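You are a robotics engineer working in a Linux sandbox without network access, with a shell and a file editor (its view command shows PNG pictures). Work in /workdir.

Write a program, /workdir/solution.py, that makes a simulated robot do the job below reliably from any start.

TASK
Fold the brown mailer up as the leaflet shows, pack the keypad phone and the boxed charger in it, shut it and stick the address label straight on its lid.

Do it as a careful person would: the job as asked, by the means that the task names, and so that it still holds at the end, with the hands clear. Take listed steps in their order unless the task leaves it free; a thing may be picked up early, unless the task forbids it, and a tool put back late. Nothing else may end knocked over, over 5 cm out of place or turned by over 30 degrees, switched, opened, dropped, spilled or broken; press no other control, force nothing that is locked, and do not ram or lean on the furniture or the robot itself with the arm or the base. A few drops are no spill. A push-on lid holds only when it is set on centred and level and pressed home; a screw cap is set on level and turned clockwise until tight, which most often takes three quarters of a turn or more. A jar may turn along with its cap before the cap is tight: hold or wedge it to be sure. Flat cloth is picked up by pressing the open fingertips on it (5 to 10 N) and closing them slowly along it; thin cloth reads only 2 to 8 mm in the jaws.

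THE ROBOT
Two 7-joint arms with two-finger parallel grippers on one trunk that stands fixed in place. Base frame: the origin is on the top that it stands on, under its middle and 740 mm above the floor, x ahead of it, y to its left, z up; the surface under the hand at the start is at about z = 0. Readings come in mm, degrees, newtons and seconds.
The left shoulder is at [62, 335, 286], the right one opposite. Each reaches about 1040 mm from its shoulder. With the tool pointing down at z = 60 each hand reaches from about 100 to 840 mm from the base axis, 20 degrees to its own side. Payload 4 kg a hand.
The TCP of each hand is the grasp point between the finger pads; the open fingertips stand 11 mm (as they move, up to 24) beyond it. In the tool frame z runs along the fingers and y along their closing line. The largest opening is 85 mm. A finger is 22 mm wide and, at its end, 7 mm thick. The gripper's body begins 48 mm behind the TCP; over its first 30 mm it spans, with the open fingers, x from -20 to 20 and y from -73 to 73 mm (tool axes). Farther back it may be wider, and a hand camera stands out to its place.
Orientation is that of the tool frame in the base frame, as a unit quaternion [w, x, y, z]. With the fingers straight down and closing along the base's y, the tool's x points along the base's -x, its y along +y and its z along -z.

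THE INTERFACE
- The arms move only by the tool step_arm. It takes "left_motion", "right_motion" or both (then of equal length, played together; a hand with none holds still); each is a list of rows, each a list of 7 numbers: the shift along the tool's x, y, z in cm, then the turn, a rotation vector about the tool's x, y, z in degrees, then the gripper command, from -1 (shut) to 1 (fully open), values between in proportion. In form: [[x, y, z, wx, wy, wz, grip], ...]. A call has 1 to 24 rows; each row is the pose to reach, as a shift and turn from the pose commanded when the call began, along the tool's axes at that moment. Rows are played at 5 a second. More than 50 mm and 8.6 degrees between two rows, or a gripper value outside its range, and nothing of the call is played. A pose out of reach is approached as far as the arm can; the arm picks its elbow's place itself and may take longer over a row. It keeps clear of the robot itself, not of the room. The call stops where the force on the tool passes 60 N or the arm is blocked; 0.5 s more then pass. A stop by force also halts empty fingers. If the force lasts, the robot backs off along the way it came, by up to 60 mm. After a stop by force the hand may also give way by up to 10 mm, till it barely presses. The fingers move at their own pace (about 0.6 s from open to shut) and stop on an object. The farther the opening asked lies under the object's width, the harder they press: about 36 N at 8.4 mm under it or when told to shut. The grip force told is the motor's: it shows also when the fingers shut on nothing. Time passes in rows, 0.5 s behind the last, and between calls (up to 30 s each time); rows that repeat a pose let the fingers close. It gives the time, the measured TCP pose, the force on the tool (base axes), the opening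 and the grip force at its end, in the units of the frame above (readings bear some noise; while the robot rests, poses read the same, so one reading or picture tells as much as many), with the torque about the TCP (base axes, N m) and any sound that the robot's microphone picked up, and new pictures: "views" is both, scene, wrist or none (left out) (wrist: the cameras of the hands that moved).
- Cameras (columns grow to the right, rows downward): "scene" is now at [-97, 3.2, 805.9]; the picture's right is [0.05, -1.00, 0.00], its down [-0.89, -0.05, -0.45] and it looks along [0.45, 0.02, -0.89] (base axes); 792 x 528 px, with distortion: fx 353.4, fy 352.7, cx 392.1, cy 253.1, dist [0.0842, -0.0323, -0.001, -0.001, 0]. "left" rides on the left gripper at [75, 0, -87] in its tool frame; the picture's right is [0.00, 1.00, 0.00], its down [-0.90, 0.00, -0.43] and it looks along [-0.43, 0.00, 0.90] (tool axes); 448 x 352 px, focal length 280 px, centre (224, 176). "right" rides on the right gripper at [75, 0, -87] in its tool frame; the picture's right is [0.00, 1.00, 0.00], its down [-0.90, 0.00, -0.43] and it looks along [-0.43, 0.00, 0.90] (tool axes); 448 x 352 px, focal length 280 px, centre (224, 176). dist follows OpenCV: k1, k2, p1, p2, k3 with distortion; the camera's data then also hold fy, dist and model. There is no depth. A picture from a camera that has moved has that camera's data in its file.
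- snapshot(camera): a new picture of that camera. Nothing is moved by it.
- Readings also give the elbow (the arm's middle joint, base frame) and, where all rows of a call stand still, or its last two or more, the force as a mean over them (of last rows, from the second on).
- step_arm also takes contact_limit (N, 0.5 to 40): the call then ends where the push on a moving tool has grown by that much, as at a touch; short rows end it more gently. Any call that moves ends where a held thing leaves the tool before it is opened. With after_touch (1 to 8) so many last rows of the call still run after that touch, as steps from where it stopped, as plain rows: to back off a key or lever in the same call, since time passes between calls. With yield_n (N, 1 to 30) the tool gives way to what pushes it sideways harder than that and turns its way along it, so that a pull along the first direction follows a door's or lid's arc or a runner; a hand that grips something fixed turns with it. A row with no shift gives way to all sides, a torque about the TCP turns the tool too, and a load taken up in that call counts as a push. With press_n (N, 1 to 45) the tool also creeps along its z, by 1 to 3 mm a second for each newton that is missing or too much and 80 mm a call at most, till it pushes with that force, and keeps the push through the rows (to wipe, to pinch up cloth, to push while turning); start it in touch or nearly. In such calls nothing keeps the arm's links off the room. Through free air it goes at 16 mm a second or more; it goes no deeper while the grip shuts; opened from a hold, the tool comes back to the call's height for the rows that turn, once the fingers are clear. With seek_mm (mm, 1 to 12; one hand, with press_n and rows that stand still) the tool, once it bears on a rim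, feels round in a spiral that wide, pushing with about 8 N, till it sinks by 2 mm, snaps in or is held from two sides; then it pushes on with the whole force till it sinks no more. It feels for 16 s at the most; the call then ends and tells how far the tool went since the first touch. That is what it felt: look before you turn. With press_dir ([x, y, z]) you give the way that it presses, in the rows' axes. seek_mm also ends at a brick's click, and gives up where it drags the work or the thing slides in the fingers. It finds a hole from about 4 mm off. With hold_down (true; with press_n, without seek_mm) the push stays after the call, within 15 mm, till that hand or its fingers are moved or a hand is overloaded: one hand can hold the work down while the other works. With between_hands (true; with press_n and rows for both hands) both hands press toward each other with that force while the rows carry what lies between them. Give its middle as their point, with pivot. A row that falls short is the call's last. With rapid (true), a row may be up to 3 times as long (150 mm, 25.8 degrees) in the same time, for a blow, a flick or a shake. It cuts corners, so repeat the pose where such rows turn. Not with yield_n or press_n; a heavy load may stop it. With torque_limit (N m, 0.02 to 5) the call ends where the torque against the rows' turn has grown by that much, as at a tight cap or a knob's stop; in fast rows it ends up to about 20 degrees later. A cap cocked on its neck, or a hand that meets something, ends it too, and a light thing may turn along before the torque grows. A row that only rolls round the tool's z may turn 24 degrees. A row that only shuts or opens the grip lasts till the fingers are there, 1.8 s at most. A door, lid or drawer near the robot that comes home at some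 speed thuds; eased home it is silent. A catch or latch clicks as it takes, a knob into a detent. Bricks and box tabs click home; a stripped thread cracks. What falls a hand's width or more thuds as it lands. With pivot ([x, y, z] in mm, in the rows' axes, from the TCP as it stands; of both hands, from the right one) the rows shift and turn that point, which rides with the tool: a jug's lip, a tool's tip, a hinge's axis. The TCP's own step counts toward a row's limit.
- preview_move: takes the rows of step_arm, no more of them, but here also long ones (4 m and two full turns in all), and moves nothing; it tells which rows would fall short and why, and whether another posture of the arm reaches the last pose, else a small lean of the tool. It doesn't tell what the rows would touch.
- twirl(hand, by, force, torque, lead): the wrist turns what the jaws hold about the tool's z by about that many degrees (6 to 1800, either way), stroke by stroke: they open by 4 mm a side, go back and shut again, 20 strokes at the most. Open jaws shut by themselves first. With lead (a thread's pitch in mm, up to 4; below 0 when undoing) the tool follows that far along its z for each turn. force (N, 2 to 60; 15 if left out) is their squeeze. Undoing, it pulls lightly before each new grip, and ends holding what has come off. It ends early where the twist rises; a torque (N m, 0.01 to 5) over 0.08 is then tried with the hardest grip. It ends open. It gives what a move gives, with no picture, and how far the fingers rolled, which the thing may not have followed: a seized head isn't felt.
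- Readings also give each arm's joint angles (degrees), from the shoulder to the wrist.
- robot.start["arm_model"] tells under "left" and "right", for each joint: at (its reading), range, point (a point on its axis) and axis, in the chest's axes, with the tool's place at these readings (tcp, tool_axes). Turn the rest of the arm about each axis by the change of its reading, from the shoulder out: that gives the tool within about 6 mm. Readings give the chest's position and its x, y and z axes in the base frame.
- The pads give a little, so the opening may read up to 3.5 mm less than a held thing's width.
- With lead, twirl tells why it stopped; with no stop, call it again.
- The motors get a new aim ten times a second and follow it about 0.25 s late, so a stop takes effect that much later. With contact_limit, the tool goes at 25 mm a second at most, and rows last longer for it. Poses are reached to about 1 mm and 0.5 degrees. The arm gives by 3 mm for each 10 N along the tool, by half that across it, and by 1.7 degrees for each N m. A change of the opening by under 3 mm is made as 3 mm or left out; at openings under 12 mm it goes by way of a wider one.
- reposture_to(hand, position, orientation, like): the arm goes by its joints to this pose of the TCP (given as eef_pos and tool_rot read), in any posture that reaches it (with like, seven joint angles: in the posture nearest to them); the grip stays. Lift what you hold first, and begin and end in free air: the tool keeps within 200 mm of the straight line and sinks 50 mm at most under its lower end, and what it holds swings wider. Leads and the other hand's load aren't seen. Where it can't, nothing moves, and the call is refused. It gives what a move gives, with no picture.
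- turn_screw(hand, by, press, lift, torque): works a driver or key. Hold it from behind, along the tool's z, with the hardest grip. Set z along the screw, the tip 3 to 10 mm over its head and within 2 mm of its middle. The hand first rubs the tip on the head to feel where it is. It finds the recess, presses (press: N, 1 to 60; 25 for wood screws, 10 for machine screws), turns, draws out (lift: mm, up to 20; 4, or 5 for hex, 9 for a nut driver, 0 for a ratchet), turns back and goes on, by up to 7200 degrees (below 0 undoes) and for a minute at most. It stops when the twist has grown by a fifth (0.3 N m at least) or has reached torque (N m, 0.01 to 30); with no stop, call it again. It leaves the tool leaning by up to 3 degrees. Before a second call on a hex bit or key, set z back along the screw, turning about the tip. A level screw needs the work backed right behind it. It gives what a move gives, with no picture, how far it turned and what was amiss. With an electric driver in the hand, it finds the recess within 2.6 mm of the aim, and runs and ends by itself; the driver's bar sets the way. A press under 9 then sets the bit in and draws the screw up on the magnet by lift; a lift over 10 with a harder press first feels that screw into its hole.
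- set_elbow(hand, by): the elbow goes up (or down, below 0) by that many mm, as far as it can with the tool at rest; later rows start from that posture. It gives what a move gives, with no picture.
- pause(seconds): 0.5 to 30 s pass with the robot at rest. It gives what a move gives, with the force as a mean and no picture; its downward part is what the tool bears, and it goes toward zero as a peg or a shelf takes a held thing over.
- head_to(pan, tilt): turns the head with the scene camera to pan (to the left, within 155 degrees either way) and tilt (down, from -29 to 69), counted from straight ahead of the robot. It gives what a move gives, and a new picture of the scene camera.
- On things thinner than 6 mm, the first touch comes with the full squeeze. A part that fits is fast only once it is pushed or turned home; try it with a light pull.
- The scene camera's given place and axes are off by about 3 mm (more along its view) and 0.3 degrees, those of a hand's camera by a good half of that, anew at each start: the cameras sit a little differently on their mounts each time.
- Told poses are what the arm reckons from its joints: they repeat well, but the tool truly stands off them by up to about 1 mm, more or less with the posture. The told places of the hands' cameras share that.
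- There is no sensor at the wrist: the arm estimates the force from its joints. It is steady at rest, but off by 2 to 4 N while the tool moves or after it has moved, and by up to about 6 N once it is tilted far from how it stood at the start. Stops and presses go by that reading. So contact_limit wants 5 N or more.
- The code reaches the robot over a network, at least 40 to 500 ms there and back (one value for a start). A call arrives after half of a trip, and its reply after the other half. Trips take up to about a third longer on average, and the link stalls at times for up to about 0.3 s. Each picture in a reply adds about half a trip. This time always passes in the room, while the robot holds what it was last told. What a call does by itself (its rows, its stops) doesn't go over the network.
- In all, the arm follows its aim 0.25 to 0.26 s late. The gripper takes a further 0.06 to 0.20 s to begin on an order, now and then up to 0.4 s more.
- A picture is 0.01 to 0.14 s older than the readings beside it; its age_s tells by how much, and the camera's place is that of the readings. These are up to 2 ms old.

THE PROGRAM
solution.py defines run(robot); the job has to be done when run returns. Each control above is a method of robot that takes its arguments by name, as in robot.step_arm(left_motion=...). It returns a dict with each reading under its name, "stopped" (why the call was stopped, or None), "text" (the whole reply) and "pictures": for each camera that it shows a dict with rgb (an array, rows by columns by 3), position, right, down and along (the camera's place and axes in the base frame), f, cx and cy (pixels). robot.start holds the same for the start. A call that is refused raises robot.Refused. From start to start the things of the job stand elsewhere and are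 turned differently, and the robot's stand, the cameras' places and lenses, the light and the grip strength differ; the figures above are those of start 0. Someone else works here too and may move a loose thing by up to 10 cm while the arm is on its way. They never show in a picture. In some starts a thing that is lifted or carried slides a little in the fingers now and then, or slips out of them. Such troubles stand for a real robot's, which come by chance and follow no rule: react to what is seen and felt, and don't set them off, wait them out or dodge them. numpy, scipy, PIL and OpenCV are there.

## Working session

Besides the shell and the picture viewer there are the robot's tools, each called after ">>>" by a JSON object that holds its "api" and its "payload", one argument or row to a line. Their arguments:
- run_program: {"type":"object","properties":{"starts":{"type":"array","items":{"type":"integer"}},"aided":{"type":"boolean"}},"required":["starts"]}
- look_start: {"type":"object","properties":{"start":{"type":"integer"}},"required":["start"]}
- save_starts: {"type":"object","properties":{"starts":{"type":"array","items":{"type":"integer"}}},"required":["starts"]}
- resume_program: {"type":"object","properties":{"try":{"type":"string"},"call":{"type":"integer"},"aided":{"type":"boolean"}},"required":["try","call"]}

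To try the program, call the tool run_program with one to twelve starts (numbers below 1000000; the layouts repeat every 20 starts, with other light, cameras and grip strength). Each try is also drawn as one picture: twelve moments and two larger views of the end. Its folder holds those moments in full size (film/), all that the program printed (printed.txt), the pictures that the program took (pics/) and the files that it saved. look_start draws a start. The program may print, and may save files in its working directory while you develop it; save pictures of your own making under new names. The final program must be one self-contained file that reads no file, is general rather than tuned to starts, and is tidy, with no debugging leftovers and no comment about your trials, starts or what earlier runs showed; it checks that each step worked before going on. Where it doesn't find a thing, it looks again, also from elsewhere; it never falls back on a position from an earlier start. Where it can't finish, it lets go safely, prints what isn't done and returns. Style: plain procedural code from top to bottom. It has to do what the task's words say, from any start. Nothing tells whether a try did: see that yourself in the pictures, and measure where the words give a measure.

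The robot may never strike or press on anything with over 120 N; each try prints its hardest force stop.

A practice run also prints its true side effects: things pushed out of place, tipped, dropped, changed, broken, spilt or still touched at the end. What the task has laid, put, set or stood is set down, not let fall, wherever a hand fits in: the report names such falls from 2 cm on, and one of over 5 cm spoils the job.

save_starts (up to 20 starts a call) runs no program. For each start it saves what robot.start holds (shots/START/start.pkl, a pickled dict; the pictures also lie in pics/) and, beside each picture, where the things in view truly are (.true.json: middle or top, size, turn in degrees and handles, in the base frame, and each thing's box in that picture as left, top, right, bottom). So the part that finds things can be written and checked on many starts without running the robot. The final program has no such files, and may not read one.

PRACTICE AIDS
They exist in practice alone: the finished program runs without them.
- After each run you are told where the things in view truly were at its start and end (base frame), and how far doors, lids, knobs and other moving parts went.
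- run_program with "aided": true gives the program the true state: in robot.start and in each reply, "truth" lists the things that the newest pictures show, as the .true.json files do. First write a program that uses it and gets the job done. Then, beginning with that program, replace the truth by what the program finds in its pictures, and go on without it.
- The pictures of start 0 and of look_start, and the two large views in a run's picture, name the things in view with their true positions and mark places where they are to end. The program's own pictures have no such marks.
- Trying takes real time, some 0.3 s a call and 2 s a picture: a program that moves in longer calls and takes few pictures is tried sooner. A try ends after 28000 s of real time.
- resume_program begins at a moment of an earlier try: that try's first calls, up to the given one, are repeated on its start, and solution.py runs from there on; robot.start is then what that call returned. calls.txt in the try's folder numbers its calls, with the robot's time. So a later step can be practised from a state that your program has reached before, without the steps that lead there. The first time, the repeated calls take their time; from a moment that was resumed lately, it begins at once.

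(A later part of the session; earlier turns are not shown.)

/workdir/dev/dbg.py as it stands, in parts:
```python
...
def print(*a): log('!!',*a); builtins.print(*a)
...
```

```bash
cd /workdir && cat dev/p5_pack.py dev/p6_label.py dev/p7_run.py
```

```text
# -------------------------------------------------------------------- packing

FLIPS = {"phone": (0, 180), "charger": (0, 90, 180, 270)}
LEANS = 0, -20, 20, -35, 35


def grip_on(name, flip=0, lean=0, play=0):
    """A grip in a thing's own frame: the phone across its width near one end, the charger across its middle."""
    point, R = (vec(-30, 0, 8), tool(0)) if name == "phone" else (vec(0, 0, 10), tool(90))
    span = SIZES[name][0 if name == "charger" and flip % 180 == 0 else 1]
    return on((0, 0, flip), tips(point, turn(R[:, 1], lean) @ R, min(85, span + play)))


def hover(name, flip, lean):
    """The pose, behind a grip, from which the open hand's camera shows the thing."""
    wide = grip_on(name, flip, lean, 17)
    return shifted(wide, wide[1] @ vec(20 if name == "phone" else 0, 0, -100))


def best_grip(name, hands=("left",), flips=(0, 180), leans=(0,)):
    """The room for the best grip on a loose thing, and its hand, flip and lean."""
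    top = mailer((0, 0, 0), state["folds"])[..., 2].max()
    solids = furniture() + loose_solids(but=name)
    solids.append(block((*placed(state["box"], [0, 30, 0])[:2], state["box"][2]), (200, 180, top)))
    options, bias = [], np.clip(4 + state[name][1] / 25, -10, 10)
    for hand, flip, lean in product(hands, flips, leans):
        pose, above = on(state[name], grip_on(name, flip, lean)), on(state[name], hover(name, flip, lean))
        room = clearance({hand: stacked([pose, high(pose), above, high(above)])}, solids).min()
        room -= 25 * state["unreached"].count((hand, flip))
        score = min(3 * room, room, 20) - abs(lean) / 5 - abs(wrap(azimuth(pose) - 45)) / 25 + HANDS[hand] * bias
        options.append((score, room, hand, flip, lean))
    return max(options)[1:]


def find_loose(name):
    if name not in state:
        seek(name, placed(state["mat"], [-140, 300, 0]))


def pick(name, hand, flip, lean):
    """Look at a thing from close above, grip it and lift it."""
    wide, snug = grip_on(name, flip, lean, 17), grip_on(name, flip, lean)
    state["unreached"].append((hand, flip))
    make_way(hand, [on(state[name], wide)])
    travel({hand: on(state[name], hover(name, flip, lean))})
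    state["unreached"].clear()
    before = state.pop(name)
    spot = find(name, look(hand), before, (30, 30))
    check(spot, f"the {name} is not where it was")
    spot = (*spot[:2], before[2] + wrap(spot[2] - before[2], 180))
    check(abs(spot[2] - before[2]) < 25, f"the {name} has turned")
    move({hand: [on(spot, shifted(wide, -wide[1][:, 2] * 40))]}, mm=30)
    move({hand: [on(spot, wide)]}, mm=8, contact_limit=12)
    grip = opened(on(spot, snug), snug[2] - 7)
    move({hand: [grip]})
    check(abs(width(hand) - snug[2]) < 4, f"the fingers did not close on the {name}")
    state.update(load=name, source=(hand, grip))
    move({hand: [shifted(grip, UP * 30)]}, mm=15)


def still_gripped():
    hand, grip = state["source"]
    return width(hand) > grip[2] + 3


def set_down(hand, way, play):
    """Lower what a hand carries along a way till it touches, and open the fingers by some play."""
    check(still_gripped(), f"the {state['load']} slipped")
    move({hand: [opened(pose, aim(hand)[2]) for pose in (*way[:-1], shifted(way[-1], -UP))]},
         mm=8, contact_limit=8, may_stop=True)
    check(aim(hand)[0][2] < way[-1][0][2] + 9, f"the {state['load']} met something on its way down")
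    state["load"] = None
    move({hand: [opened(aim(hand), min(85, width(hand) + play))]})


def put(hand, grip):
    """Stand what a hand carries on the table."""
    travel({hand: opened(shifted(grip, UP * 25), aim(hand)[2])})
    set_down(hand, [grip], 14)
    move({hand: [raised(aim(hand), 100)]}, mm=25)


def gap_to(points, origins, yaw, name):
    """How far a thing at each of many origins would lie from the nearest of some points."""
    offsets = (points @ yawed(yaw) - (origins @ yawed(yaw))[:, None])[..., :2]
    return (abs(offsets) - vec(*SIZES[name][:2]) / 2).max(2).min(1)


def park(name, keep_clear):
    """Move a loose thing clear of some points, if possible to where it can stay till the left hand takes it."""
    _, hand, flip, lean = best_grip(name, HANDS, FLIPS[name], LEANS)
    grip, origins, options = grip_on(name, flip, lean), grid((370, 200), (220, 440), 20), []
    origins = origins[within(state["mat"], origins)[:, 0] > -380]
    solids, footprint = furniture() + loose_solids(but=name), grid((0, 0), (56, 42), 14)
    keep_clear = np.unique(np.round(keep_clear[:, :2] / 10), axis=0) @ np.eye(2, 3) * 10
    workplace = keep_clear if len(state["locked"]) == 2 else placed((410, 45, 90), outline({}))
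    for yaw in range(0, 360, 30):
        room = room_at(origins, yaw, footprint, [{hand: grip}, {hand: high(grip)}], solids)
        later = [room_at(origins, yaw, footprint, [{"left": grip_on(name, way)}], solids) for way in (0, 180)]
        gap = gap_to(keep_clear, origins, yaw, name)
        score = 20 * np.minimum(room - 4, 0) + 8 * np.minimum(gap - 25, 0)
        score += np.minimum(room, 25) + 1.5 * np.clip(np.max(later, axis=0), -15, 25)
        score += np.minimum(np.minimum(gap, gap_to(workplace, origins, yaw, name)), 65) + np.minimum(origins[:, 1], 500) / 20
        score -= np.linalg.norm(origins[:, :2] - state[name][:2], axis=1) / 60 + abs(wrap(yaw - state[name][2])) / 40
        options.append((score.max(), (*origins[score.argmax(), :2], yaw)))
    spot = max(options)[1]
    pick(name, hand, flip, lean)
    make_way(hand, [on(spot, grip)])
    put(hand, on(spot, grip))
    state[name] = spot


def make_room(points):
    """Put the phone and the charger aside where they lie near any of these points."""
    for name in SIZES:
        if name not in state["packed"]:
            find_loose(name)
            if distance(points * [1, 1, 0], [block(state[name], SIZES[name])]).min() < 15:
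                park(name, points)


def lies_inside(name):
    """Whether a thing was last seen flat within the mailer's walls."""
    a, b = SIZES[name][0] / 2, SIZES[name][1] / 2
    corners = within(state["box"], placed(state[name], [(*corner, 0) for corner in oblong(-a, a, -b, b)]))
    return (abs(corners[:, :2]) < (95, 58)).all()


def fetch(name):
    """Take a thing in the left hand, from above."""
    if best_grip(name)[0] < 3:
        park(name, placed(state["box"], grid((0, 30), (150, 150), 30)))
    make_way("left", [box(grip_on("phone")), box(grip_on("charger", 180))])
    pick(name, *best_grip(name)[1:])


def look_inside(name):
    spot = find({"phone": "packed phone"}.get(name, name), look("left"), state["box"], (48, 48))
    check(spot, f"the {name} does not show in the mailer")
    state[name] = spot
    check(lies_inside(name), f"the {name} is not inside the mailer")


def pack_phone():
    """Lay the phone in the mailer and push it against the back wall."""
    find_loose("phone")
    if not lies_inside("phone"):
        fetch("phone")
        down = opened(swung(shifted(grip_on("phone"), vec(0, 1, 3.5)), vec(56, 0, 3), [0, 1, 0], 8), aim("left")[2])
        funnel = [shifted(raised(down, 130), vec(0, v, z)) for v, z in ((-38, -10), (-22, -32), (0, -48))]
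        approach({"left": shifted(funnel[0], vec(150, 0, 10))})
        move({"left": [box(pose) for pose in funnel]})
        set_down("left", [box(down)], 5)
        move({"left": [box(opened(pose, 52)) for pose in funnel[::-1]]}, mm=20)
    state.pop("phone", None)
    travel({"left": box(tips([0, -37, 110], tool(FRONT)))})
    look_inside("phone")
    u, v, _ = within(state["box"], [*state["phone"][:2], 0])
    if v < 24:
        move({"left": [box(tips([u, -37, z], tool(FRONT, 0, 11))) for z in (75, 9)]}, mm=15)
        move({"left": [box(tips([u, -3.5, 9], tool(FRONT)))]}, mm=6)
        move({"left": [box(tips([u, v, z], tool(FRONT))) for v, z in ((-15, 12), (-15, 80), (-37, 110))]}, mm=25)
        look_inside("phone")
    check(within(state["box"], [*state["phone"][:2], 0])[1] > 21, "the phone leaves no room for the charger")
    state["packed"].append("phone")


def pack_charger():
    """Lay the charger in the mailer, in front of the phone."""
    find_loose("charger")
    if not lies_inside("charger"):
        fetch("charger")
        down = opened(shifted(grip_on("charger", 180), vec(0, -22.5, 3.5)), aim("left")[2])
        way = [shifted(down, vec(0, v, z)) for v, z in ((2, 96), (2, 66), (2, 48), (-4, 26), (-4, 11), (0, 3), (0, 0))]
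        approach({"left": shifted(way[0], vec(150, -15, 0))})
        move({"left": [box(pose) for pose in way[:2]]})
        set_down("left", [box(pose) for pose in way[2:]], 9)
        move({"left": [raised(aim("left"), 130)]}, mm=20)
        look_inside("charger")
    state["packed"].append("charger")


# ------------------------------------------------------------------- shutting

def closer(lid, flap, lean, behind=35, opening=None):
    """The pose with one fingertip on the lid, so far behind its front edge, and the other on the tuck flap.

    lid is the lid's angle from upright and flap the tuck flap's angle against it."""
    (c, s), (cf, sf), R = cos_sin(lid), cos_sin(lid + flap), tool(0, 0, -lean)
    corner = vec(-25, 54, 64.6) + vec(0, -s, c) * 104.4
    on_lid = corner - vec(0, -s, c) * behind + vec(0, c, s) * 1.5
    forward = R[:, 1] * -np.sign(R[1, 1])
    if opening is None:
        opening = ((corner - on_lid) @ vec(0, cf, sf) + 1.5) / (forward @ vec(0, cf, sf))
    return tips(on_lid + forward * opening / 2, R, opening)


RIM_HOLD = tips([99.7, -5, 66], tool(FRONT, 35))
BEHIND_LID = shifted(closer(-28, 82, -22, 22, 85), vec(0, 12, 0))


def arrange_for_packing():
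    """Bring the mailer to where it can be packed, shut and labelled."""
    def label_room(origins, yaw):
        return np.max([lay[0] for lay in label_lays(origins, yaw, picks)], axis=0) + max(0, 30 - picks[0][0])

    picks = label_picks()
    stances = [{"left": pose} for pose in (grip_on("phone"), high(grip_on("phone")), tips([150, -37, 110], tool(FRONT)))]
    stances += [{"left": RIM_HOLD, "right": pose}
                for pose in (BEHIND_LID, high(BEHIND_LID), closer(43, 82, -32, 50), closer(77, 117, 24, 50))]
    arrange(90, stances, label_room)


def tuck_lid():
    """Bring the lid down with one finger, while the other bends the tuck flap in behind the front wall."""
    way = [closer(lid, 82, lean, behind, 85) for lid, lean, behind in
           ((-15, -22, 25), (0, -22, 30), (15, -24, 37), (30, -27, 44), (43, -32, 50))]
    move({"right": [box(pose) for pose in [BEHIND_LID, *way, closer(43, 82, -32, 50, 65)]]}, mm=15)
    for flap, lean in ((82, -17), (100, -12), (117, -8)):
        move({"right": [box(closer(43, flap, lean, 50))]}, mm=10, degrees=4)
    for lid, lean in ((56, 5), (68, 16), (77, 24)):
        move({"right": [box(closer(lid, 117, lean, 50))]}, mm=5)
    for lid, lean, behind, opening in ((79, 12, 50, 60), (81, 0, 48, 64), (86, -10, 40, 55), (92, -10, 25, 40)):
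        move({"right": [box(closer(lid, 90, lean, behind, opening))]}, mm=6)
    move({"right": [shifted(aim("right"), -UP * 8)]}, mm=3)
    move({"right": [box(tips([-25, -42, 125], tool(0)))]}, mm=20)


def doubt_lid():
    """Leave it to the next look to tell whether the lid is open, ajar, down with its flap outside, or shut."""
    state["folds"]["lid"] = -23
    state["pending"] = [{"lid": lid, "flap": flap} for lid, flap in ((15, 89), (40, 89), (60, 89), (76, 89), (85, 45), (90, 89))]


def shut():
    """Tuck the lid in and press it home till it stays."""
    approach({"left": shifted(RIM_HOLD, vec(12, 0, 20)), "right": shifted(BEHIND_LID, vec(0, 20, 70))})
    move({"left": [box(RIM_HOLD), box(shifted(RIM_HOLD, vec(-3, 0, -12)))]}, mm=6)
    tucked = angle("lid") > 68
    doubt_lid()
    if not tucked:
        tuck_lid()
    move({"right": [box(tips([-25, -42, z], tool(0))) for z in (125, 100)]})
    for seconds in (28, 14):
        move({"right": [box(tips([-25, -42, z], tool(0))) for z in (62, 50)]}, mm=4)
        pause(seconds)
        move({"right": [box(tips([-25, -42, 78], tool(0)))]}, mm=3)
    move({"right": [box(tips([-25, -42, 130], tool(0)))]}, mm=15)
    move({"left": [box(shifted(RIM_HOLD, vec(50, 0, 40)))]}, mm=20)
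    confirm(*HANDS)


# ------------------------------------------------------------------ the label

LABEL_PLACE = 8


def corner_grip(style, lean, height, rise=0, back=0, deeper=0, opening=0):
    """A pose, in the label's frame, for the pinch on a corner of its free edge.

    The corner is bent up so that the hand leans by lean; the rest of the label rises by rise from its far edge.
    The under finger stands back from the corner by back, and deeper along it."""
    corner, camera, skew = style
    R = turn([1, 0, 0], lean) @ turn([0, 1, 0], skew * corner) @ tool(camera)
    (c, s), (cr, sr), slant = cos_sin(lean), cos_sin(rise), cos_sin(skew)[1]
    bend = vec(corner * (40 - 10 * slant), 46 - 61.3 * cr, height + 61.3 * sr)
    return tips(bend + vec(0, -s, c) * (8 + 11 * slant - deeper) + vec(0, c, s) * (opening / 2 - back), R, opening)


def scoop_corner(style, lean):
    """The way down in front of the label's free edge and up under its corner."""
    deeper = max(0, 20 - 30.7 * cos_sin(lean)[1])
    steps = (40, -35, 56), (40, deeper, 56), (26, deeper, 44), (16, deeper / 4, 28), (6, 0, 13), (0, 0, 0)
    return [on(state["label"], corner_grip(style, lean, FEEDER_TOP, 0, *step)) for step in steps]


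def unstick(style, laying, height):
    """The way in which the upper finger comes to hold the laid label down, and the under finger leaves its glue."""
    steps = (laying, 0, 0, 24), (15, 0, 0, 24), (4, 0, 0, 24), (-15, 0, 0, 24), (-15, -6, 0, 24), (-15, -6, 46, 70)
    return [corner_grip(style, lean, height + z, 0, back, 0, opening) for lean, z, back, opening in steps]


def label_picks():
    """The hands, styles and leans in which the label is best taken from its feeder, each with its score."""
    def score(lean):
        way = scoop_corner(style, lean)
        room = clearance({hand: stacked(way + [raised(way[0], 200)])}, furniture(feeder=False)).min()
        return min(room, 40) - abs(lean - 35) / 5

    picks = []
    for hand, *style in product(HANDS, (-1, 1), (0, 180), (0, 15, 30, 45, 60)):
        lean = max((25, 35, 45, 55), key=score)
        picks.append((score(lean) - style[2] / 10, hand, style, lean))
    return sorted(picks, reverse=True)[:8]


def label_lays(origins, yaw, picks):
    """Every way of taking and laying the label, with its score for a mailer at each of many origins."""
    lays = []
    for (score, hand, style, lean), flip, laying in product(picks, (0, 180), (20, 30)):
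        poses = [corner_grip(style, laying, LID_TOP + 45, 90 - laying), *unstick(style, laying, LID_TOP)[::2]]
        room = room_at(origins, yaw, vec([0, 0, 0]), [{hand: on((LABEL_PLACE, 0, flip), pose)} for pose in poses], furniture())
        lays.append((np.minimum(score, room) + (score + np.minimum(room, 40) + laying / 2 - 60) / 10, hand, style, lean, flip, laying))
    return lays


def look_at_label(views):
    spot = find("label", views, state["label"], (30, 30))
    if spot is None or abs(wrap(spot[2] - state["label"][2])) > 20:
        seek("label", state["label"])
        raise Trouble("the label was not where it had been")
    state["label"] = spot


def peel_label(hand, style, lean):
    """Pinch a corner of the label and roll it about its far side till the feeder lets go of it."""
    above = perch(hand, state["label"][:2])
    make_way(hand, [above, *scoop_corner(style, lean)])
    travel({hand: above})
    look_at_label(look(hand))
    way = scoop_corner(style, lean)
    travel({hand: way[0]})
    move({hand: way[1:-1]}, mm=6)
    move({hand: way[-1:]})
    check(width(hand) > 0.1, "the fingers did not close on the label")
    slack, far_edge = force(hand), placed(state["label"], [-55 * style[0], 0, FEEDER_TOP])
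    axis = yawed(state["label"][2]) @ vec(0, -style[0], 0)
    for degrees in (1.5, 3, 4.5, 6, 9):
        move({hand: [swung(way[-1], far_edge, axis, degrees)]}, mm=3)
    check(np.linalg.norm(force(hand) - slack) < 9, "the feeder did not let go of the label")
    state.update(load="label", source=(hand, way[-1]))
    move({hand: [shifted(way[-1], UP * 45), raised(way[-1], 200)]}, mm=25)


def lowered(spot, height, share=0):
    """The pose that holds the label with its far edge on a top, and the rest of it risen by a share of the most."""
    _, style, _, _, laying = state["lay"]
    return on(spot, corner_grip(style, laying, height, share * (90 - laying)))


def let_down(spot, height):
    """Let the hanging label down on a top, from its far edge to the pinched corner, and take the fingers off it."""
    (hand, style, _, _, laying), state["load"] = state["lay"], None
    move({hand: [lowered(spot, height + 10, 1)]})
    move({hand: [lowered(spot, height, share) for share in np.linspace(1, 0, 8)] + [lowered(spot, height - 2.5)]}, mm=6)
    way = [on(spot, pose) for pose in unstick(style, laying, height)]
    move({hand: way[:-1]}, mm=4)
    move({hand: way[-1:]}, mm=3)
    move({hand: [shifted(way[-1], UP * 50)]}, mm=10)


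def lay_label():
    """Take the label from its feeder and lay it on the lid."""
    def target():
        return (*placed(state["box"], [LABEL_PLACE, 0, 0])[:2], state["box"][2] + state["lay"][3])

    if state["load"] != "label":
        lays = label_lays(vec([*state["box"][:2], 0]), state["box"][2], label_picks())
        state["lay"] = max(lays, key=lambda lay: lay[0])[1:]
        peel_label(*state["lay"][:3])
    hand = state["lay"][0]
    make_way(hand, [lowered(target(), LID_TOP)])
    travel({hand: lowered(target(), LID_TOP + 30, 1)})
    locate(*HANDS)
    check(width(hand) > 0.1, "the label slipped")
    let_down(target(), LID_TOP)


def press_label():
    """Press the label down at nine points, and see that it lies straight and wholly on the lid."""
    def seen():
        spot = find("stuck label", confirm(hand)[:1], state["box"], (40, 40))
        check(spot, "the label does not show on the lid")
        return (*within(state["box"], [*spot[:2], 0])[:2], wrap(spot[2] - state["box"][2], 180))

    hand, R = max(product(HANDS, map(tool, (FRONT, 0, 180))), key=lambda option: min(
        30, clearance({option[0]: stacked([box(tips([u, v, 70], option[1])) for u in (-40, 50) for v in (-35, 35)])},
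                      furniture()).min()) + 5 * (option[0] == state["lay"][0]) + 5 * box(tips(UP, option[1]))[1][0, 0])
    make_way(hand, [box(tips([LABEL_PLACE, 0, 70], R))])
    travel({hand: box(tips([LABEL_PLACE, 0, 150], R))})
    state["pending"] = []
    for point in placed(seen(), grid((0, 0), (37, 37), 37) * [1, 0.83, 0]):
        heights = 100, LID_TOP + 6, LID_TOP + point[1] / 24 - 6, LID_TOP + point[1] / 24 - 6, 100
        move({hand: [box(tips(point + UP * z, R)) for z in heights]}, mm=15)
    move({hand: [box(tips([LABEL_PLACE, 0, 150], R))]})
    doubt_lid()
    u, v, yaw = seen()
    state["labelled"] = abs(yaw) < 5 and abs(u) < 30 and abs(v) < 8


# -------------------------------------------------------------------- the job

def wake(robot):
    state.clear()
    state.update(robot=robot, reading=robot.start, folds={}, pending=[], locked=[], packed=[], unreached=[], load=None,
                 clicks=0, labelled=False)
    state["aim"] = {hand: (*measured(hand), min(85, width(hand))) for hand in HANDS}
    state["grey"] = {camera: white_balance(picture) for camera, picture in robot.start["pictures"].items()}
    state["mount"] = {camera: np.zeros(3) for camera in state["grey"]}
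    for hand in HANDS:
        aim_camera(hand, robot.start["pictures"][hand])


def survey():
    """Find the walls from the mat, then the blank, the label, the phone and the charger."""
    if "walls" not in state:
        rooms = {mat: clearance(state["aim"], walls(mat), joints=False) for mat in find_mat(look(*HANDS, "scene"))}
        state["walls"] = [wall for mat, room in rooms.items() if room >= min(-20, max(rooms.values())) for wall in walls(mat)]
    rest()
    mats = find_mat(seek_mailer((350, 50, 0), 180))
    seek("label", vec(*mats[0]) + [-130, -300, 0])
    state["mat"] = min(mats, key=lambda mat: within(mat, [*state["label"][:2], 0])[1])
    state["walls"] = walls(state["mat"])
    for name in SIZES:
        find_loose(name)


def withdraw():
    """Put back what is carried, open the fingers and draw them back. Only the label is kept in the hand."""
    if state["load"] in SIZES and still_gripped():
        put(*state["source"])
    keeper = state["lay"][0] if state["load"] == "label" else None
    if keeper is None or width(keeper) < 0.1:
        keeper = state["load"] = None
    for hand in sorted(HANDS, key=lambda hand: np.linalg.norm(force(hand))):
        if hand != keeper and high(aim(hand))[0][2] > aim(hand)[0][2] + 1:
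            move({hand: [opened(aim(hand), min(85, width(hand) + 14) if width(hand) > 0.1 else 0)]}, may_stop=True)
            way = [shifted(aim(hand), -aim(hand)[1][:, 2] * 75)]
            if state["locked"] and within(state["box"], way[0][0])[1] < 0:
                way.append(shifted(way[0], yawed(state["box"][2]) @ vec(0, -25, 0)))
            move({hand: way}, mm=20, may_stop=True)


def recover():
    """After a trouble: let go, and find the mailer afresh from above."""
    withdraw()
    if angle("front wall") and not state["locked"]:
        state["folds"]["front wall"] = WALL_REST
    if "mat" in state:
        rest()
        try:
            locate(*HANDS)
        except Trouble:
            seek_mailer(state["box"], 60)


def give_up():
    """Let go of everything; a label that is still in the hand goes back on its feeder."""
    try:
        withdraw()
        if state["load"] == "label":
            travel({state["lay"][0]: lowered(state["label"], FEEDER_TOP + 30, 1)})
            let_down(state["label"], FEEDER_TOP)
    except Trouble as trouble:
        print(f"The hands could not be cleared: {trouble}.")


def attempt(step):
    for tried in range(TRIES):
        try:
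            if tried:
                recover()
            return step()
        except Trouble as trouble:
            if tried == TRIES - 1:
                raise
            print(f"Trying again: {trouble}")


TRIES = 5
STEPS = [("finding the things", survey), ("raising one end", raise_first_end), ("raising the other end", raise_second_end),
         ("raising the lid", raise_lid), ("folding the back wall", fold_back_wall),
         ("folding one side", lambda: fold_side(-1)), ("folding the other side", lambda: fold_side(1)),
         ("placing the mailer", arrange_for_packing), ("packing the phone", pack_phone),
         ("packing the charger", pack_charger), ("shutting the lid", shut),
         ("laying the label", lay_label), ("pressing the label", press_label), ("clearing the hands", rest)]


def run(robot):
    wake(robot)
    for number, (_, step) in enumerate(STEPS):
        try:
            attempt(step)
        except Trouble as trouble:
            print(f"Stopped: {trouble}. Not done: {', '.join(name for name, _ in STEPS[number:])}.")
            give_up()
            return
    print("Done." if state["labelled"] else "Not done: the label is on the lid, but not straight within its edges.")
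```

```bash
cd /workdir && sed -n '/^def call(/,$p' dev/p2_move.py; cat dev/mk.sh; ls dev; head -c 1500 runs/068_start1017/calls.txt
```

```text
def call(control, **arguments):
    try:
        reply = getattr(state["robot"], control)(**arguments)
    except state["robot"].Refused as refusal:
        raise Trouble(str(refusal))
    if "left_eef_pos" in reply:
        state["reading"] = reply
    state["clicks"] += reply["text"].count("click")
    return reply


def pause(seconds):
    call("pause", seconds=seconds)


def measured(hand):
    w, x, y, z = state["reading"][hand + "_tool_rot"]
    return vec(*state["reading"][hand + "_eef_pos"]), Rotation.from_quat([x, y, z, w]).as_matrix()


def force(hand):
    return vec(*state["reading"][hand + "_force"])


def width(hand):
    return state["reading"][hand + "_width"]


def aim(hand):
    """The pose and opening that the hand was last told."""
    return state["aim"][hand]


def row(start, pose):
    shift = start[1].T @ (pose[0] - start[0]) / 10
    spin = np.degrees(Rotation.from_matrix(start[1].T @ pose[1]).as_rotvec())
    return [*map(float, shift), *map(float, spin), float(np.clip(pose[2] / 42.5 - 1, -1, 1))]


def elbow_drift(hand):
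    """How far the elbow has swung from straight up."""
    return np.linalg.norm(posture(hand, *measured(hand))[1] - state["reading"][hand + "_elbow"])


def elbow_room(hand, poses):
    return distance(posture(hand, *stacked(poses)[:2])[1], state["walls"]).min() - max(LINK_RADII)


def safe_rows(hand, poses, in_air):
    """Raise an elbow that has swung too far for its room. Tells how many rows it can then be left to itself."""
    room = elbow_room(hand, poses)
    if elbow_drift(hand) > np.clip(room / 2, 45, 75):
        call("set_elbow", hand=hand, by=80)
    swings = [3 * angle_between(poses[0][1], pose[1]) + np.linalg.norm(pose[0] - poses[0][0]) / 4 for pose in poses[1:]]
    return max(1, np.count_nonzero(np.maximum.accumulate(swings) < np.clip(room * 0.6, 30, 75 if in_air else 150)))


def straighten(hand):
    """Swing the elbow of a hand in free air back to straight up; low down, only where the hand will hardly sway."""
    twist = abs(posture(hand, *measured(hand))[0] - state["reading"][hand + "_joint angles"])[4]
    safe = high(aim(hand))[0][2] < aim(hand)[0][2] + 1 or elbow_drift(hand) < 100 and twist < 60
    if safe and elbow_drift(hand) > np.clip(elbow_room(hand, [aim(hand)]) / 5, 18, 40):
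        swing(hand, aim(hand))


def move(ways, mm=45, degrees=8, may_stop=False, **options):
    """Take each hand through its list of poses, in step with the other."""
    paths = {hand: [] for hand in ways}
    for k in range(max(map(len, ways.values()))):
        legs = {hand: ((paths[hand] or [aim(hand)])[-1], way[min(k, len(way) - 1)]) for hand, way in ways.items()}
        count = max(max(np.linalg.norm(b[0] - a[0]) / mm, angle_between(a[1], b[1]) / degrees) for a, b in legs.values())
        count = max(1, int(np.ceil(count - 1e-6)))
        for hand, (a, b) in legs.items():
            paths[hand] += [blend(a, b, (i + 1) / count) for i in range(count)]
    while any(paths.values()):
        count = min(safe_rows(hand, [aim(hand), *path[:24]], "rapid" in options) for hand, path in paths.items())
        reply = call("step_arm", **{hand + "_motion": [row(aim(hand), pose) for pose in path[:count]]
                                    for hand, path in paths.items()}, **options)
        state["aim"].update({hand: path[count - 1] for hand, path in paths.items()})
        if reply["stopped"]:
            rest_of_way = {hand: paths.get(hand, [aim(hand)] * count) for hand in HANDS}
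            state["aim"].update({hand: (*measured(hand), aim(hand)[2]) for hand in HANDS})
            if "left the tool" in reply["stopped"] and not state["load"]:
                done = int(reply["text"].split("stopped in row ")[1].split()[0]) - 1
                return move({hand: way[done:] for hand, way in rest_of_way.items()}, mm, degrees, may_stop, **options)
            return check(may_stop, reply["stopped"])
        if "out of reach" in reply["text"]:
            short = max(np.linalg.norm(measured(hand)[0] - aim(hand)[0]) for hand in paths)
            state["aim"].update({hand: (*measured(hand), aim(hand)[2]) for hand in paths})
            check(may_stop or short < (25 if "rapid" in options else 6), "a pose was out of reach")
        for hand in paths:
            del paths[hand][:count]
            if "rapid" in options:
                straighten(hand)


def fly(ways):
    move(ways, mm=75, degrees=12, rapid=True)


def swing(hand, pose):
    """Go by the joints to a pose, with the elbow up."""
    x, y, z, w = map(float, Rotation.from_matrix(pose[1]).as_quat())
    reply = call("reposture_to", hand=hand, position=[float(v) for v in pose[0]], orientation=[w, x, y, z],
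                 like=[float(v) for v in posture(hand, *pose[:2])[0]])
    state["aim"][hand] = (*(measured(hand) if reply["stopped"] else pose[:2]), aim(hand)[2])
    check(not reply["stopped"], reply["stopped"])


def ceiling():
    """The height at which the hands pass over the mailer and the feeder, with what they carry."""
    hanging = {"phone": 15, "charger": 15, "label": 60}.get(state["load"], 0)
    return max(80, mailer((0, 0, 0), state["folds"])[..., 2].max()) + 25 + hanging


def high(pose):
    lowest = ((pose[0] + HAND_BALLS[:, :3] @ pose[1].T)[:, 2] - HAND_BALLS[:, 3]).min()
    return shifted(pose, UP * max(0, ceiling() - lowest))


def azimuth(pose):
    """The side of the hand on which its camera stands."""
    return np.degrees(np.arctan2(pose[1][1, 0], pose[1][0, 0]))


def rolls_far(a, b):
    return abs(np.degrees(Rotation.from_matrix(a[1].T @ b[1]).as_rotvec()[2])) > 35


def passed(hand, a, b):
    """The poses between two others: by the joints where the tool rolls far, else in a straight line."""
    if rolls_far(a, b):
        return list(zip(*pose_of(hand, np.linspace(posture(hand, *a[:2])[0], posture(hand, *b[:2])[0], 14)[1:]), [0] * 13))
    return [blend(a, b, t) for t in np.linspace(0, 1, 10)[1:]]


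def route(hand, start, goal, other):
    """The room on the best way from one high pose to another past the other hand, and that way."""
    def room(way):
        legs = [(passed(hand, a, b), not rolls_far(a, b)) for a, b in zip([start] + way, way)]
        return min(enough, *[clearance({hand: stacked(poses), OTHER[hand]: other}, solids, hand, straight).min()
                             for poses, straight in legs], clearance({hand: way[0]}, []))

    solids = furniture() + [solid((0, 0, 0), [[0, 0, 1, ceiling() - 45]])]
    enough = min(25, clearance({hand: goal, OTHER[hand]: other}, solids, hand) - 2,
                 clearance({hand: start, OTHER[hand]: other}, solids, hand, False) - 2)
    if room([goal]) >= enough:
        return enough, [goal]
    middle = blend(start, goal, 0.5)
    vias = [high((point + UP * z, tool(camera), start[2])) for point in grid((340, 200 * HANDS[hand]), (110, 240), 110)
            for z in (230, 340) for camera in (azimuth(start), azimuth(goal), 0)]
    vias += [shifted(pose, UP * z) for z in (0, 70, 150) for pose in (middle, (goal[0], *start[1:]), (start[0], *goal[1:]))]
    via = max(vias, key=lambda via: room([via, goal]) - np.linalg.norm(via[0] - middle[0]) / 60
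              - (angle_between(start[1], via[1]) + angle_between(via[1], goal[1])) / 60)
    return max(((room(way), way) for way in ([goal], [via, goal])), key=lambda option: option[0])


def cross(hand, way):
    for pose in way:
        if rolls_far(aim(hand), pose):
            halfway = passed(hand, aim(hand), pose)[6]
            if np.linalg.norm(halfway[0] - blend(aim(hand), pose, 0.5)[0]) > 100:
                swing(hand, halfway)
            swing(hand, pose)
        else:
            fly({hand: [opened(pose, aim(hand)[2])]})


def routes(goals):
    """The order in which the hands best cross to their goals, as (room, hand, way) for each."""
    def in_order(order):
        poses, plan = {hand: aim(hand) for hand in HANDS}, []
        for hand in order:
            room, way = route(hand, poses[hand], high(goals[hand]), poses[OTHER[hand]])
            plan.append((room, hand, way))
            poses[hand] = way[-1]
        return plan

    return max(map(in_order, permutations(goals)), key=lambda plan: min(room - 2 * len(way) for room, _, way in plan))


def fly_if_apart(goals):
    ways = {hand: [goal] for hand, goal in goals.items()
            if np.linalg.norm(goal[0] - aim(hand)[0]) + angle_between(goal[1], aim(hand)[1]) + abs(goal[2] - aim(hand)[2]) > 1}
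    if ways:
        fly(ways)


def travel(goals):
    """Lift the hands, take them across one after the other and come down on the goals."""
    fly_if_apart({hand: high(aim(hand)) for hand in goals})
    plan = routes(goals)
    if len(plan) == 2 and min(plan)[0] < 5:
        make_way(plan[0][1], [goals[plan[0][1]]])
        plan = routes(goals)
    check(min(plan)[0] > -25, "there is no clear way for the arm")
    for _, hand, way in plan:
        if np.linalg.norm(way[-1][0] - aim(hand)[0]) + angle_between(way[-1][1], aim(hand)[1]) > 1:
            cross(hand, way)
    fly_if_apart(goals)


def perch(hand, near, busy=()):
    """A high waiting pose near a point, clear of the furniture, of the other hand and of its poses to come."""
    places = [(point + UP * z, tool(camera), 0) for point in grid(near, (180, 180), 45) for z in (255, 330)
              for camera in (0, azimuth(aim(hand)))]
    room = clearance({hand: stacked(places), OTHER[hand]: stacked([aim(OTHER[hand]), *busy], 1)}, furniture(), only=hand)
    cost = [np.linalg.norm(p - [*near, 255]) / 8 + (angle_between(R, tool(0)) + angle_between(R, aim(hand)[1]) / 2) / 30
            for p, R, _ in places]
    return high(places[np.argmax(np.minimum(room.min(0), 50) - cost)])


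def make_way(hand, poses):
    """Take the other hand out of the way of this one's poses to come, unless it is well clear of them."""
    other = OTHER[hand]
    busy = [*poses, *map(high, poses), *passed(hand, high(aim(hand)), high(poses[0]))]
    fly_if_apart({other: high(aim(other))})
    if clearance({other: aim(other), hand: stacked(busy)}, [], only=other).min() < 35:
        travel({other: perch(other, (330, 340 * HANDS[other]), busy)})


def rest():
    """Bring both hands to where their cameras overlook the work."""
    goals = {}
    for hand, side in HANDS.items():
        goals[hand] = perch(hand, (370, 225 * side), list(goals.values()))
    travel(goals)
#!/bin/bash
cd /workdir; cat dev/p[0-8]_*.py dev/dbg.py "$@" > solution.py; date
dbg.py
drv.py
e1.py
e10.py
e11.py
e12.py
e13.py
e14.py
e15.py
e16.py
e17.py
e18.py
e19.py
e2.py
e20.py
e21.py
e22.py
e23.py
e24.py
e25.py
e26.py
e27.py
e3.py
e4.py
e5.py
e6.py
e7.py
e8.py
e9.py
fake.py
fold.py
kin.py
lay.py
lg.sh
lib.py
lib2.py
mk.sh
mont.py
p0_head.py
p1_geom.py
p2_move.py
p3_see.py
p4_fold.py
p5_pack.py
p6_label.py
p7_run.py
pr.sh
prn.sh
rect.py
res.py
res2.py
upto.sh
x1.py
x2.py
x3.py
1 0.2 s snapshot
2 0.4 s snapshot
3 0.5 s snapshot
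4 9.4 s reposture_to
5 16.1 s reposture_to
6 17.6 s step_arm
7 17.7 s snapshot
8 17.9 s snapshot
9 18.0 s snapshot
10 21.9 s snapshot
11 22.1 s snapshot
12 22.3 s snapshot
13 32.3 s step_arm
14 35.1 s reposture_to
15 35.2 s snapshot
16 35.3 s snapshot
17 35.5 s snapshot
18 43.9 s snapshot
19 44.0 s snapshot
20 44.2 s snapshot
21 45.9 s snapshot
22 46.0 s snapshot
23 46.2 s snapshot
24 52.8 s step_arm
25 53.8 s step_arm
26 56.1 s reposture_to
27 57.1 s step_arm
28 65.8 s reposture_to
29 66.9 s step_arm
30 67.0 s snapshot
31 67.1 s snapshot
32 67.2 s snapshot
33 68.9 s step_arm
34 69.6 s step_arm
35 70.8 s step_arm
36 72.0 s step_arm
37 74.8 s step_arm
38 75.8 s step_arm
39 79.0 s step_arm
40 85.5 s pause
41 86.9 s step_arm
42 88.0 s step_arm
43 89.0 s step_arm
44 89.1 s snapshot
45 89.3 s snapshot
46 102.8 s step_arm
47 103.6 s step_arm
48 112.2 s reposture_to
49 113.5 s step_arm
50 113.6 s snapshot
51 114.9 s step_arm
52 116.3 s step_arm
53 117.3 s step_arm
54 118.0 s step_arm
55 118.8 s step_arm
56 119.8 s step_arm
57 120.6 s step_arm
58 121.4 s step_arm
59 122.2 s step_arm
60 123.5 s step_arm
61 123.6 s snapshot
62 123.8 s snapshot
63 123.9 s snapshot
64 133.2 s snapshot
65 133.4 s snapshot
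66 133.5 s snapshot
67 139.5 s step_arm
68 140.3 s step_arm
69 141.1 s step_arm
70 141.9 s step_arm
71 143.1 s step_arm
72 143.2 s snapshot
73 144.4 s step_arm
74 145.7 s step_arm
75 146.7 s step_arm
76 147.4 s step_arm
77 148.4 s step_a
```

```bash
cd /workdir && cut -c1-150 runs/068_start1017/calls.txt | tail -72 | head -40; ls runs/068_start1017/pics | grep png | tr '\n' ' '
```

```text
60 123.5 s step_arm
61 123.6 s snapshot
62 123.8 s snapshot
63 123.9 s snapshot
64 133.2 s snapshot
65 133.4 s snapshot
66 133.5 s snapshot
67 139.5 s step_arm
68 140.3 s step_arm
69 141.1 s step_arm
70 141.9 s step_arm
71 143.1 s step_arm
72 143.2 s snapshot
73 144.4 s step_arm
74 145.7 s step_arm
75 146.7 s step_arm
76 147.4 s step_arm
77 148.4 s step_arm
78 149.2 s step_arm
79 150.8 s step_arm
80 150.8 s snapshot
81 151.0 s snapshot
82 151.1 s snapshot
83 160.2 s snapshot
84 160.4 s snapshot
85 160.5 s snapshot
86 166.3 s step_arm
87 167.1 s step_arm
88 167.8 s step_arm
89 168.6 s step_arm
90 169.9 s step_arm
91 170.0 s snapshot
92 171.3 s step_arm
93 172.7 s step_arm
94 173.8 s step_arm
95 174.5 s step_arm
96 175.3 s step_arm
97 176.1 s step_arm
98 177.5 s step_arm
99 177.6 s snapshot
000_left.png 000_right.png 000_scene.png 001_left.png 002_right.png 003_scene.png 009_left.png 010_right.png 011_scene.png 012_left.png 013_right.png 014_scene.png 018_left.png 019_right.png 020_scene.png 021_left.png 023_right.png 024_scene.png 025_left.png 026_right.png 027_scene.png 036_right.png 037_left.png 038_scene.png 052_left.png 053_scene.png 060_left.png 072_left.png 073_right.png 074_scene.png 075_left.png 077_right.png 078_scene.png 085_left.png 094_left.png 095_right.png 096_scene.png 097_left.png 099_right.png 100_scene.png 107_left.png 115_left.png 116_right.png 117_scene.png 118_left.png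 119_right.png 121_scene.png 127_left.png 136_left.png 137_right.png 138_scene.png 139_left.png 140_right.png 141_scene.png 147_left.png 
```

```bash
cd /workdir && python3 - <<'E'
from PIL import Image
fs=['runs/068_start1017/pics/060_left.png','runs/068_start1017/pics/085_left.png']
import glob
fs+=sorted(glob.glob('runs/068_start1016/pics/*_right.png'))[-12:-2]
print(fs)
S=Image.new('RGB',(448*4,352*3))
from PIL import ImageDraw
for i,f in enumerate(fs):
    im=Image.open(f).convert('RGB'); ImageDraw.Draw(im).text((3,3),f[-26:],fill='yellow'); S.paste(im,(448*(i%4),352*(i//4)))
S.resize((1500,884)).save('tmp/a.png')
E
cat dev/e27.py | head -60; cat runs/068_start1017/pics/060_left.json; cat dev/dbg.py | head -80
```

```text
['runs/068_start1017/pics/060_left.png', 'runs/068_start1017/pics/085_left.png', 'runs/068_start1016/pics/398_right.png', 'runs/068_start1016/pics/507_right.png', 'runs/068_start1016/pics/534_right.png', 'runs/068_start1016/pics/545_right.png', 'runs/068_start1016/pics/551_right.png', 'runs/068_start1016/pics/557_right.png', 'runs/068_start1016/pics/562_right.png', 'runs/068_start1016/pics/568_right.png', 'runs/068_start1016/pics/573_right.png', 'runs/068_start1016/pics/579_right.png']
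def J(tag,h):
    q,e,w=posture(h,*measured(h)); r=state['reading']
    log(tag,f"t{r['time']:.1f}",'true',vec(*r[h+'_joint angles']).round(),'model',q.round(),'de',(vec(*r[h+'_elbow'])-e).round())
def raw(h,poses,**k):
    r=call('step_arm',**{h+'_motion':[row(aim(h),p) for p in poses]},**k); state['aim'][h]=poses[-1] if not r['stopped'] else (*measured(h),0)
def line(tag,h,goal,n):
    a=aim(h)
    for i in range(n): raw(h,[blend(a,goal,(i+1)/n)]); J(tag,h)
def run(robot):
    wake(robot)
    state.update(box=(258,347,100),walls=walls((428,224,0)))
    side,end=-1,1; h='right'
    swing('left',box(front_grip(side,z=40)))
    R = tool(FRONT, 48 * side, -8)
    start = shifted(ear_pusher(side, end, 0, R), vec(0, 14 * end, 0))
    outside = shifted(start, vec(45 * side, 0, 5))
    beside = shifted(outside, vec(0, -75 * end, 15))
    for mode in (0,1,2):
        swing(h,box(side_view(side))); J('swung',h)
        a=aim(h); raw(h,[blend(a,box(beside),(i+1)/5) for i in range(5)],rapid=True); J('flown',h)
        if mode==0: call('set_elbow',hand=h,by=80); J('set',h)
        if mode==1: swing(h,aim(h)); J('reswung',h)
        raw(h,[aim(h)]); J('still',h)
        line('out',h,box(outside),3); line('start',h,box(start),2)
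        line('up',h,shifted(aim(h),UP*45),1)
{"position": [308.4, 260.5, 122.5], "right": [0.3251, -0.9457, 0.0047], "down": [-0.4683, -0.1567, 0.8696], "along": [-0.8216, -0.2848, -0.4937], "f": 279.5, "cx": 224.0, "cy": 176.0, "age_s": 0.045}

import sys,time,pickle,gzip,base64,builtins
np.set_printoptions(precision=1,suppress=True,linewidth=250)
LOG=open('log.txt','w'); TR={}; D={'n':0}
def log(*a):
    LOG.write(' '.join(' '.join(str(x) for x in a).split())+'\n'); LOG.flush()
def print(*a): log('!!',*a); builtins.print(*a)
LOW={'call','move','fly','swing','cross','fly_if_apart','travel','pause','<lambda>','<genexpr>','who','approach','make_way','look','locate','confirm','fit_mailer','agrees','convincing','find','look_at_side','safe_rows','straighten','straddle'}
def who():
    f=sys._getframe(); tr=''
    while f.f_code.co_name in LOW:
        if f.f_code.co_name=='travel': tr='>'
        f=f.f_back
    return tr+f.f_code.co_name
def frozen(): return {k:({a:b for a,b in v.items() if a not in('pictures','text','truth')} if k=='reading' else v) for k,v in state.items() if k!='robot'}
_call=call
def call(control,**k):
    D['n']+=1; n=D['n']
    r=_call(control,**k)
    for e in r.get('truth') or []: TR[e['name'].replace('brown mailer ','')]=e; D.setdefault('fresh',set()).add(e['name'].replace('brown mailer ',''))
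    if control=='snapshot':
        pickle.dump({**{k:v for k,v in r.items() if k!='text'},**frozen(),'who':who()},gzip.open(f"look{n:03d}.pkl",'wb',1)); return r
    extra=[l[:150] for l in r.get('text','').split('\n') if l and not l.startswith(('time','left_','right_','chest','head','left joints','right joints','stops so far','hardest'))]
    s=f"m{n} {who()} t{r['time']:.0f}"
    for h in HANDS:
        if h+'_motion' in k or k.get('hand')==h:
            p,R=measured(h); b=state.get('box',(0,0,0)); s+=f" {h[0].upper()}{'^' if 'by' in k else '~' if 'hand' in k else ''}{within(b,p+R[:,2]*reach(width(h))).round()} F{(force(h)@yawed(b[2])).round()} w{width(h)} e{elbow_drift(h):.0f}"+(f" q5{dq:+.0f}" if abs(dq:=(posture(h,p,R)[0]-r[h+'_joint angles'])[4])>45 else '')
    log(s.replace('. ',' ').replace('.]',']'))
    if extra: log(f'!! m{n}',who(),extra)
    return r
TN={'flap':'tuck flap','wing':'lid wing','outer':'outer wall','top':'wall top','inner':'inner wall'}
def tname(k): return TN.get(k,k) if isinstance(k,str) else ('right ' if k[1]>0 else 'left ')+TN.get(k[0],k[0])
def short(k): return ''.join(w[0] for w in tname(k).split()).upper()
def terr(spot,n,period=360):
    e=TR.get(n)
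    return '' if not e else 'err'+str(vec(spot[0]-e['centre'][0],spot[1]-e['centre'][1],wrap(spot[2]-e['yaw'],period)))
_vote=brown_vote
def brown_vote(views,more,less=None):
    v=_vote(views,more,less); D['v']=D.get('v','')+f" {'A' if less is None else 'V'}{v:.2f}"; return v
_fn=fit_near
def fit_near(*a):
    r=_fn(*a); D['v']=D.get('v','')+f' {r[0]}:{r[1]}'; return r
_fm=fit_mailer
def fit_mailer(views,*a,**k):
    D['v']=''
    try: _fm(views,*a,**k)
    finally:
        fr=D.get('fresh',())
        log(f"L{D['n']}",who(),vec(*state['box']).round(),terr(state['box'],'brown mailer') if 'brown mailer' in fr else '',D['v'],' '.join(f"{short(k)}{v:.0f}"+(f"/{TR[tname(k)]['now']:.0f}" if tname(k) in fr and abs(TR[tname(k)]['now']-v)>3 else '') for k,v in state['folds'].items()),
          ' '.join(f"?{short(k)}={TR[tname(k)]['now']:.0f}" for k in PANELS if k not in state['folds'] and tname(k) in fr and abs(TR[tname(k)].get('now',0))>4)); D['fresh']=set()
_conv=convincing
def convincing(score,a,b):
    D['c'].append((_conv(score,a,b),(a-3*b)*(1+score),f"{score:.2f} {a}:{b}")); return D['c'][-1][0]
_find=find
def find(name,*a):
    D['c']=[]; r=_find(name,*a); log(f"F{D['n']}",who(),name,r and vec(*r).round(),max(D['c'])[2],r and terr(r,{'phone':'keypad phone','charger':'boxed charger','label':'address label','stuck label':'address label','packed phone':'keypad phone'}.get(name),180)); return r
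_slide=slide
def slide(goal,*a): log('== slide',vec(*goal)); _slide(goal,*a)
_attempt=attempt
def attempt(step):
    i=[s for _,s in ALL].index(step); log(f"== STEP {i} {ALL[i][0]} after call {D['n']}"); pickle.dump((D['n'],frozen()),open(f'state{i}.pkl','wb')); _attempt(step)
ALL=list(STEPS)
TRIES=3
def T(tag,cam='scene',*names):
    D['fresh']=set(); call('snapshot',camera=cam); e=TR.get('brown mailer')
    log(f"T{D['n']}",tag,' '.join(f"{short(k)}{TR[tname(k)]['now']:.0f}" for k in PANELS if tname(k) in D['fresh'] and abs(TR[tname(k)].get('now',0))>4),terr(state['box'],'brown mailer'))

_move=move
def move(ways,*a,**k):
    r=_move(ways,*a,**k); f=sys._getframe(1).f_code.co_name
    for h in ways:
        if f=='straddle' and aim(h)[2]<10: T(f"roll g{state['reading'][h+'_gripper_force']}",h)
    return r
```

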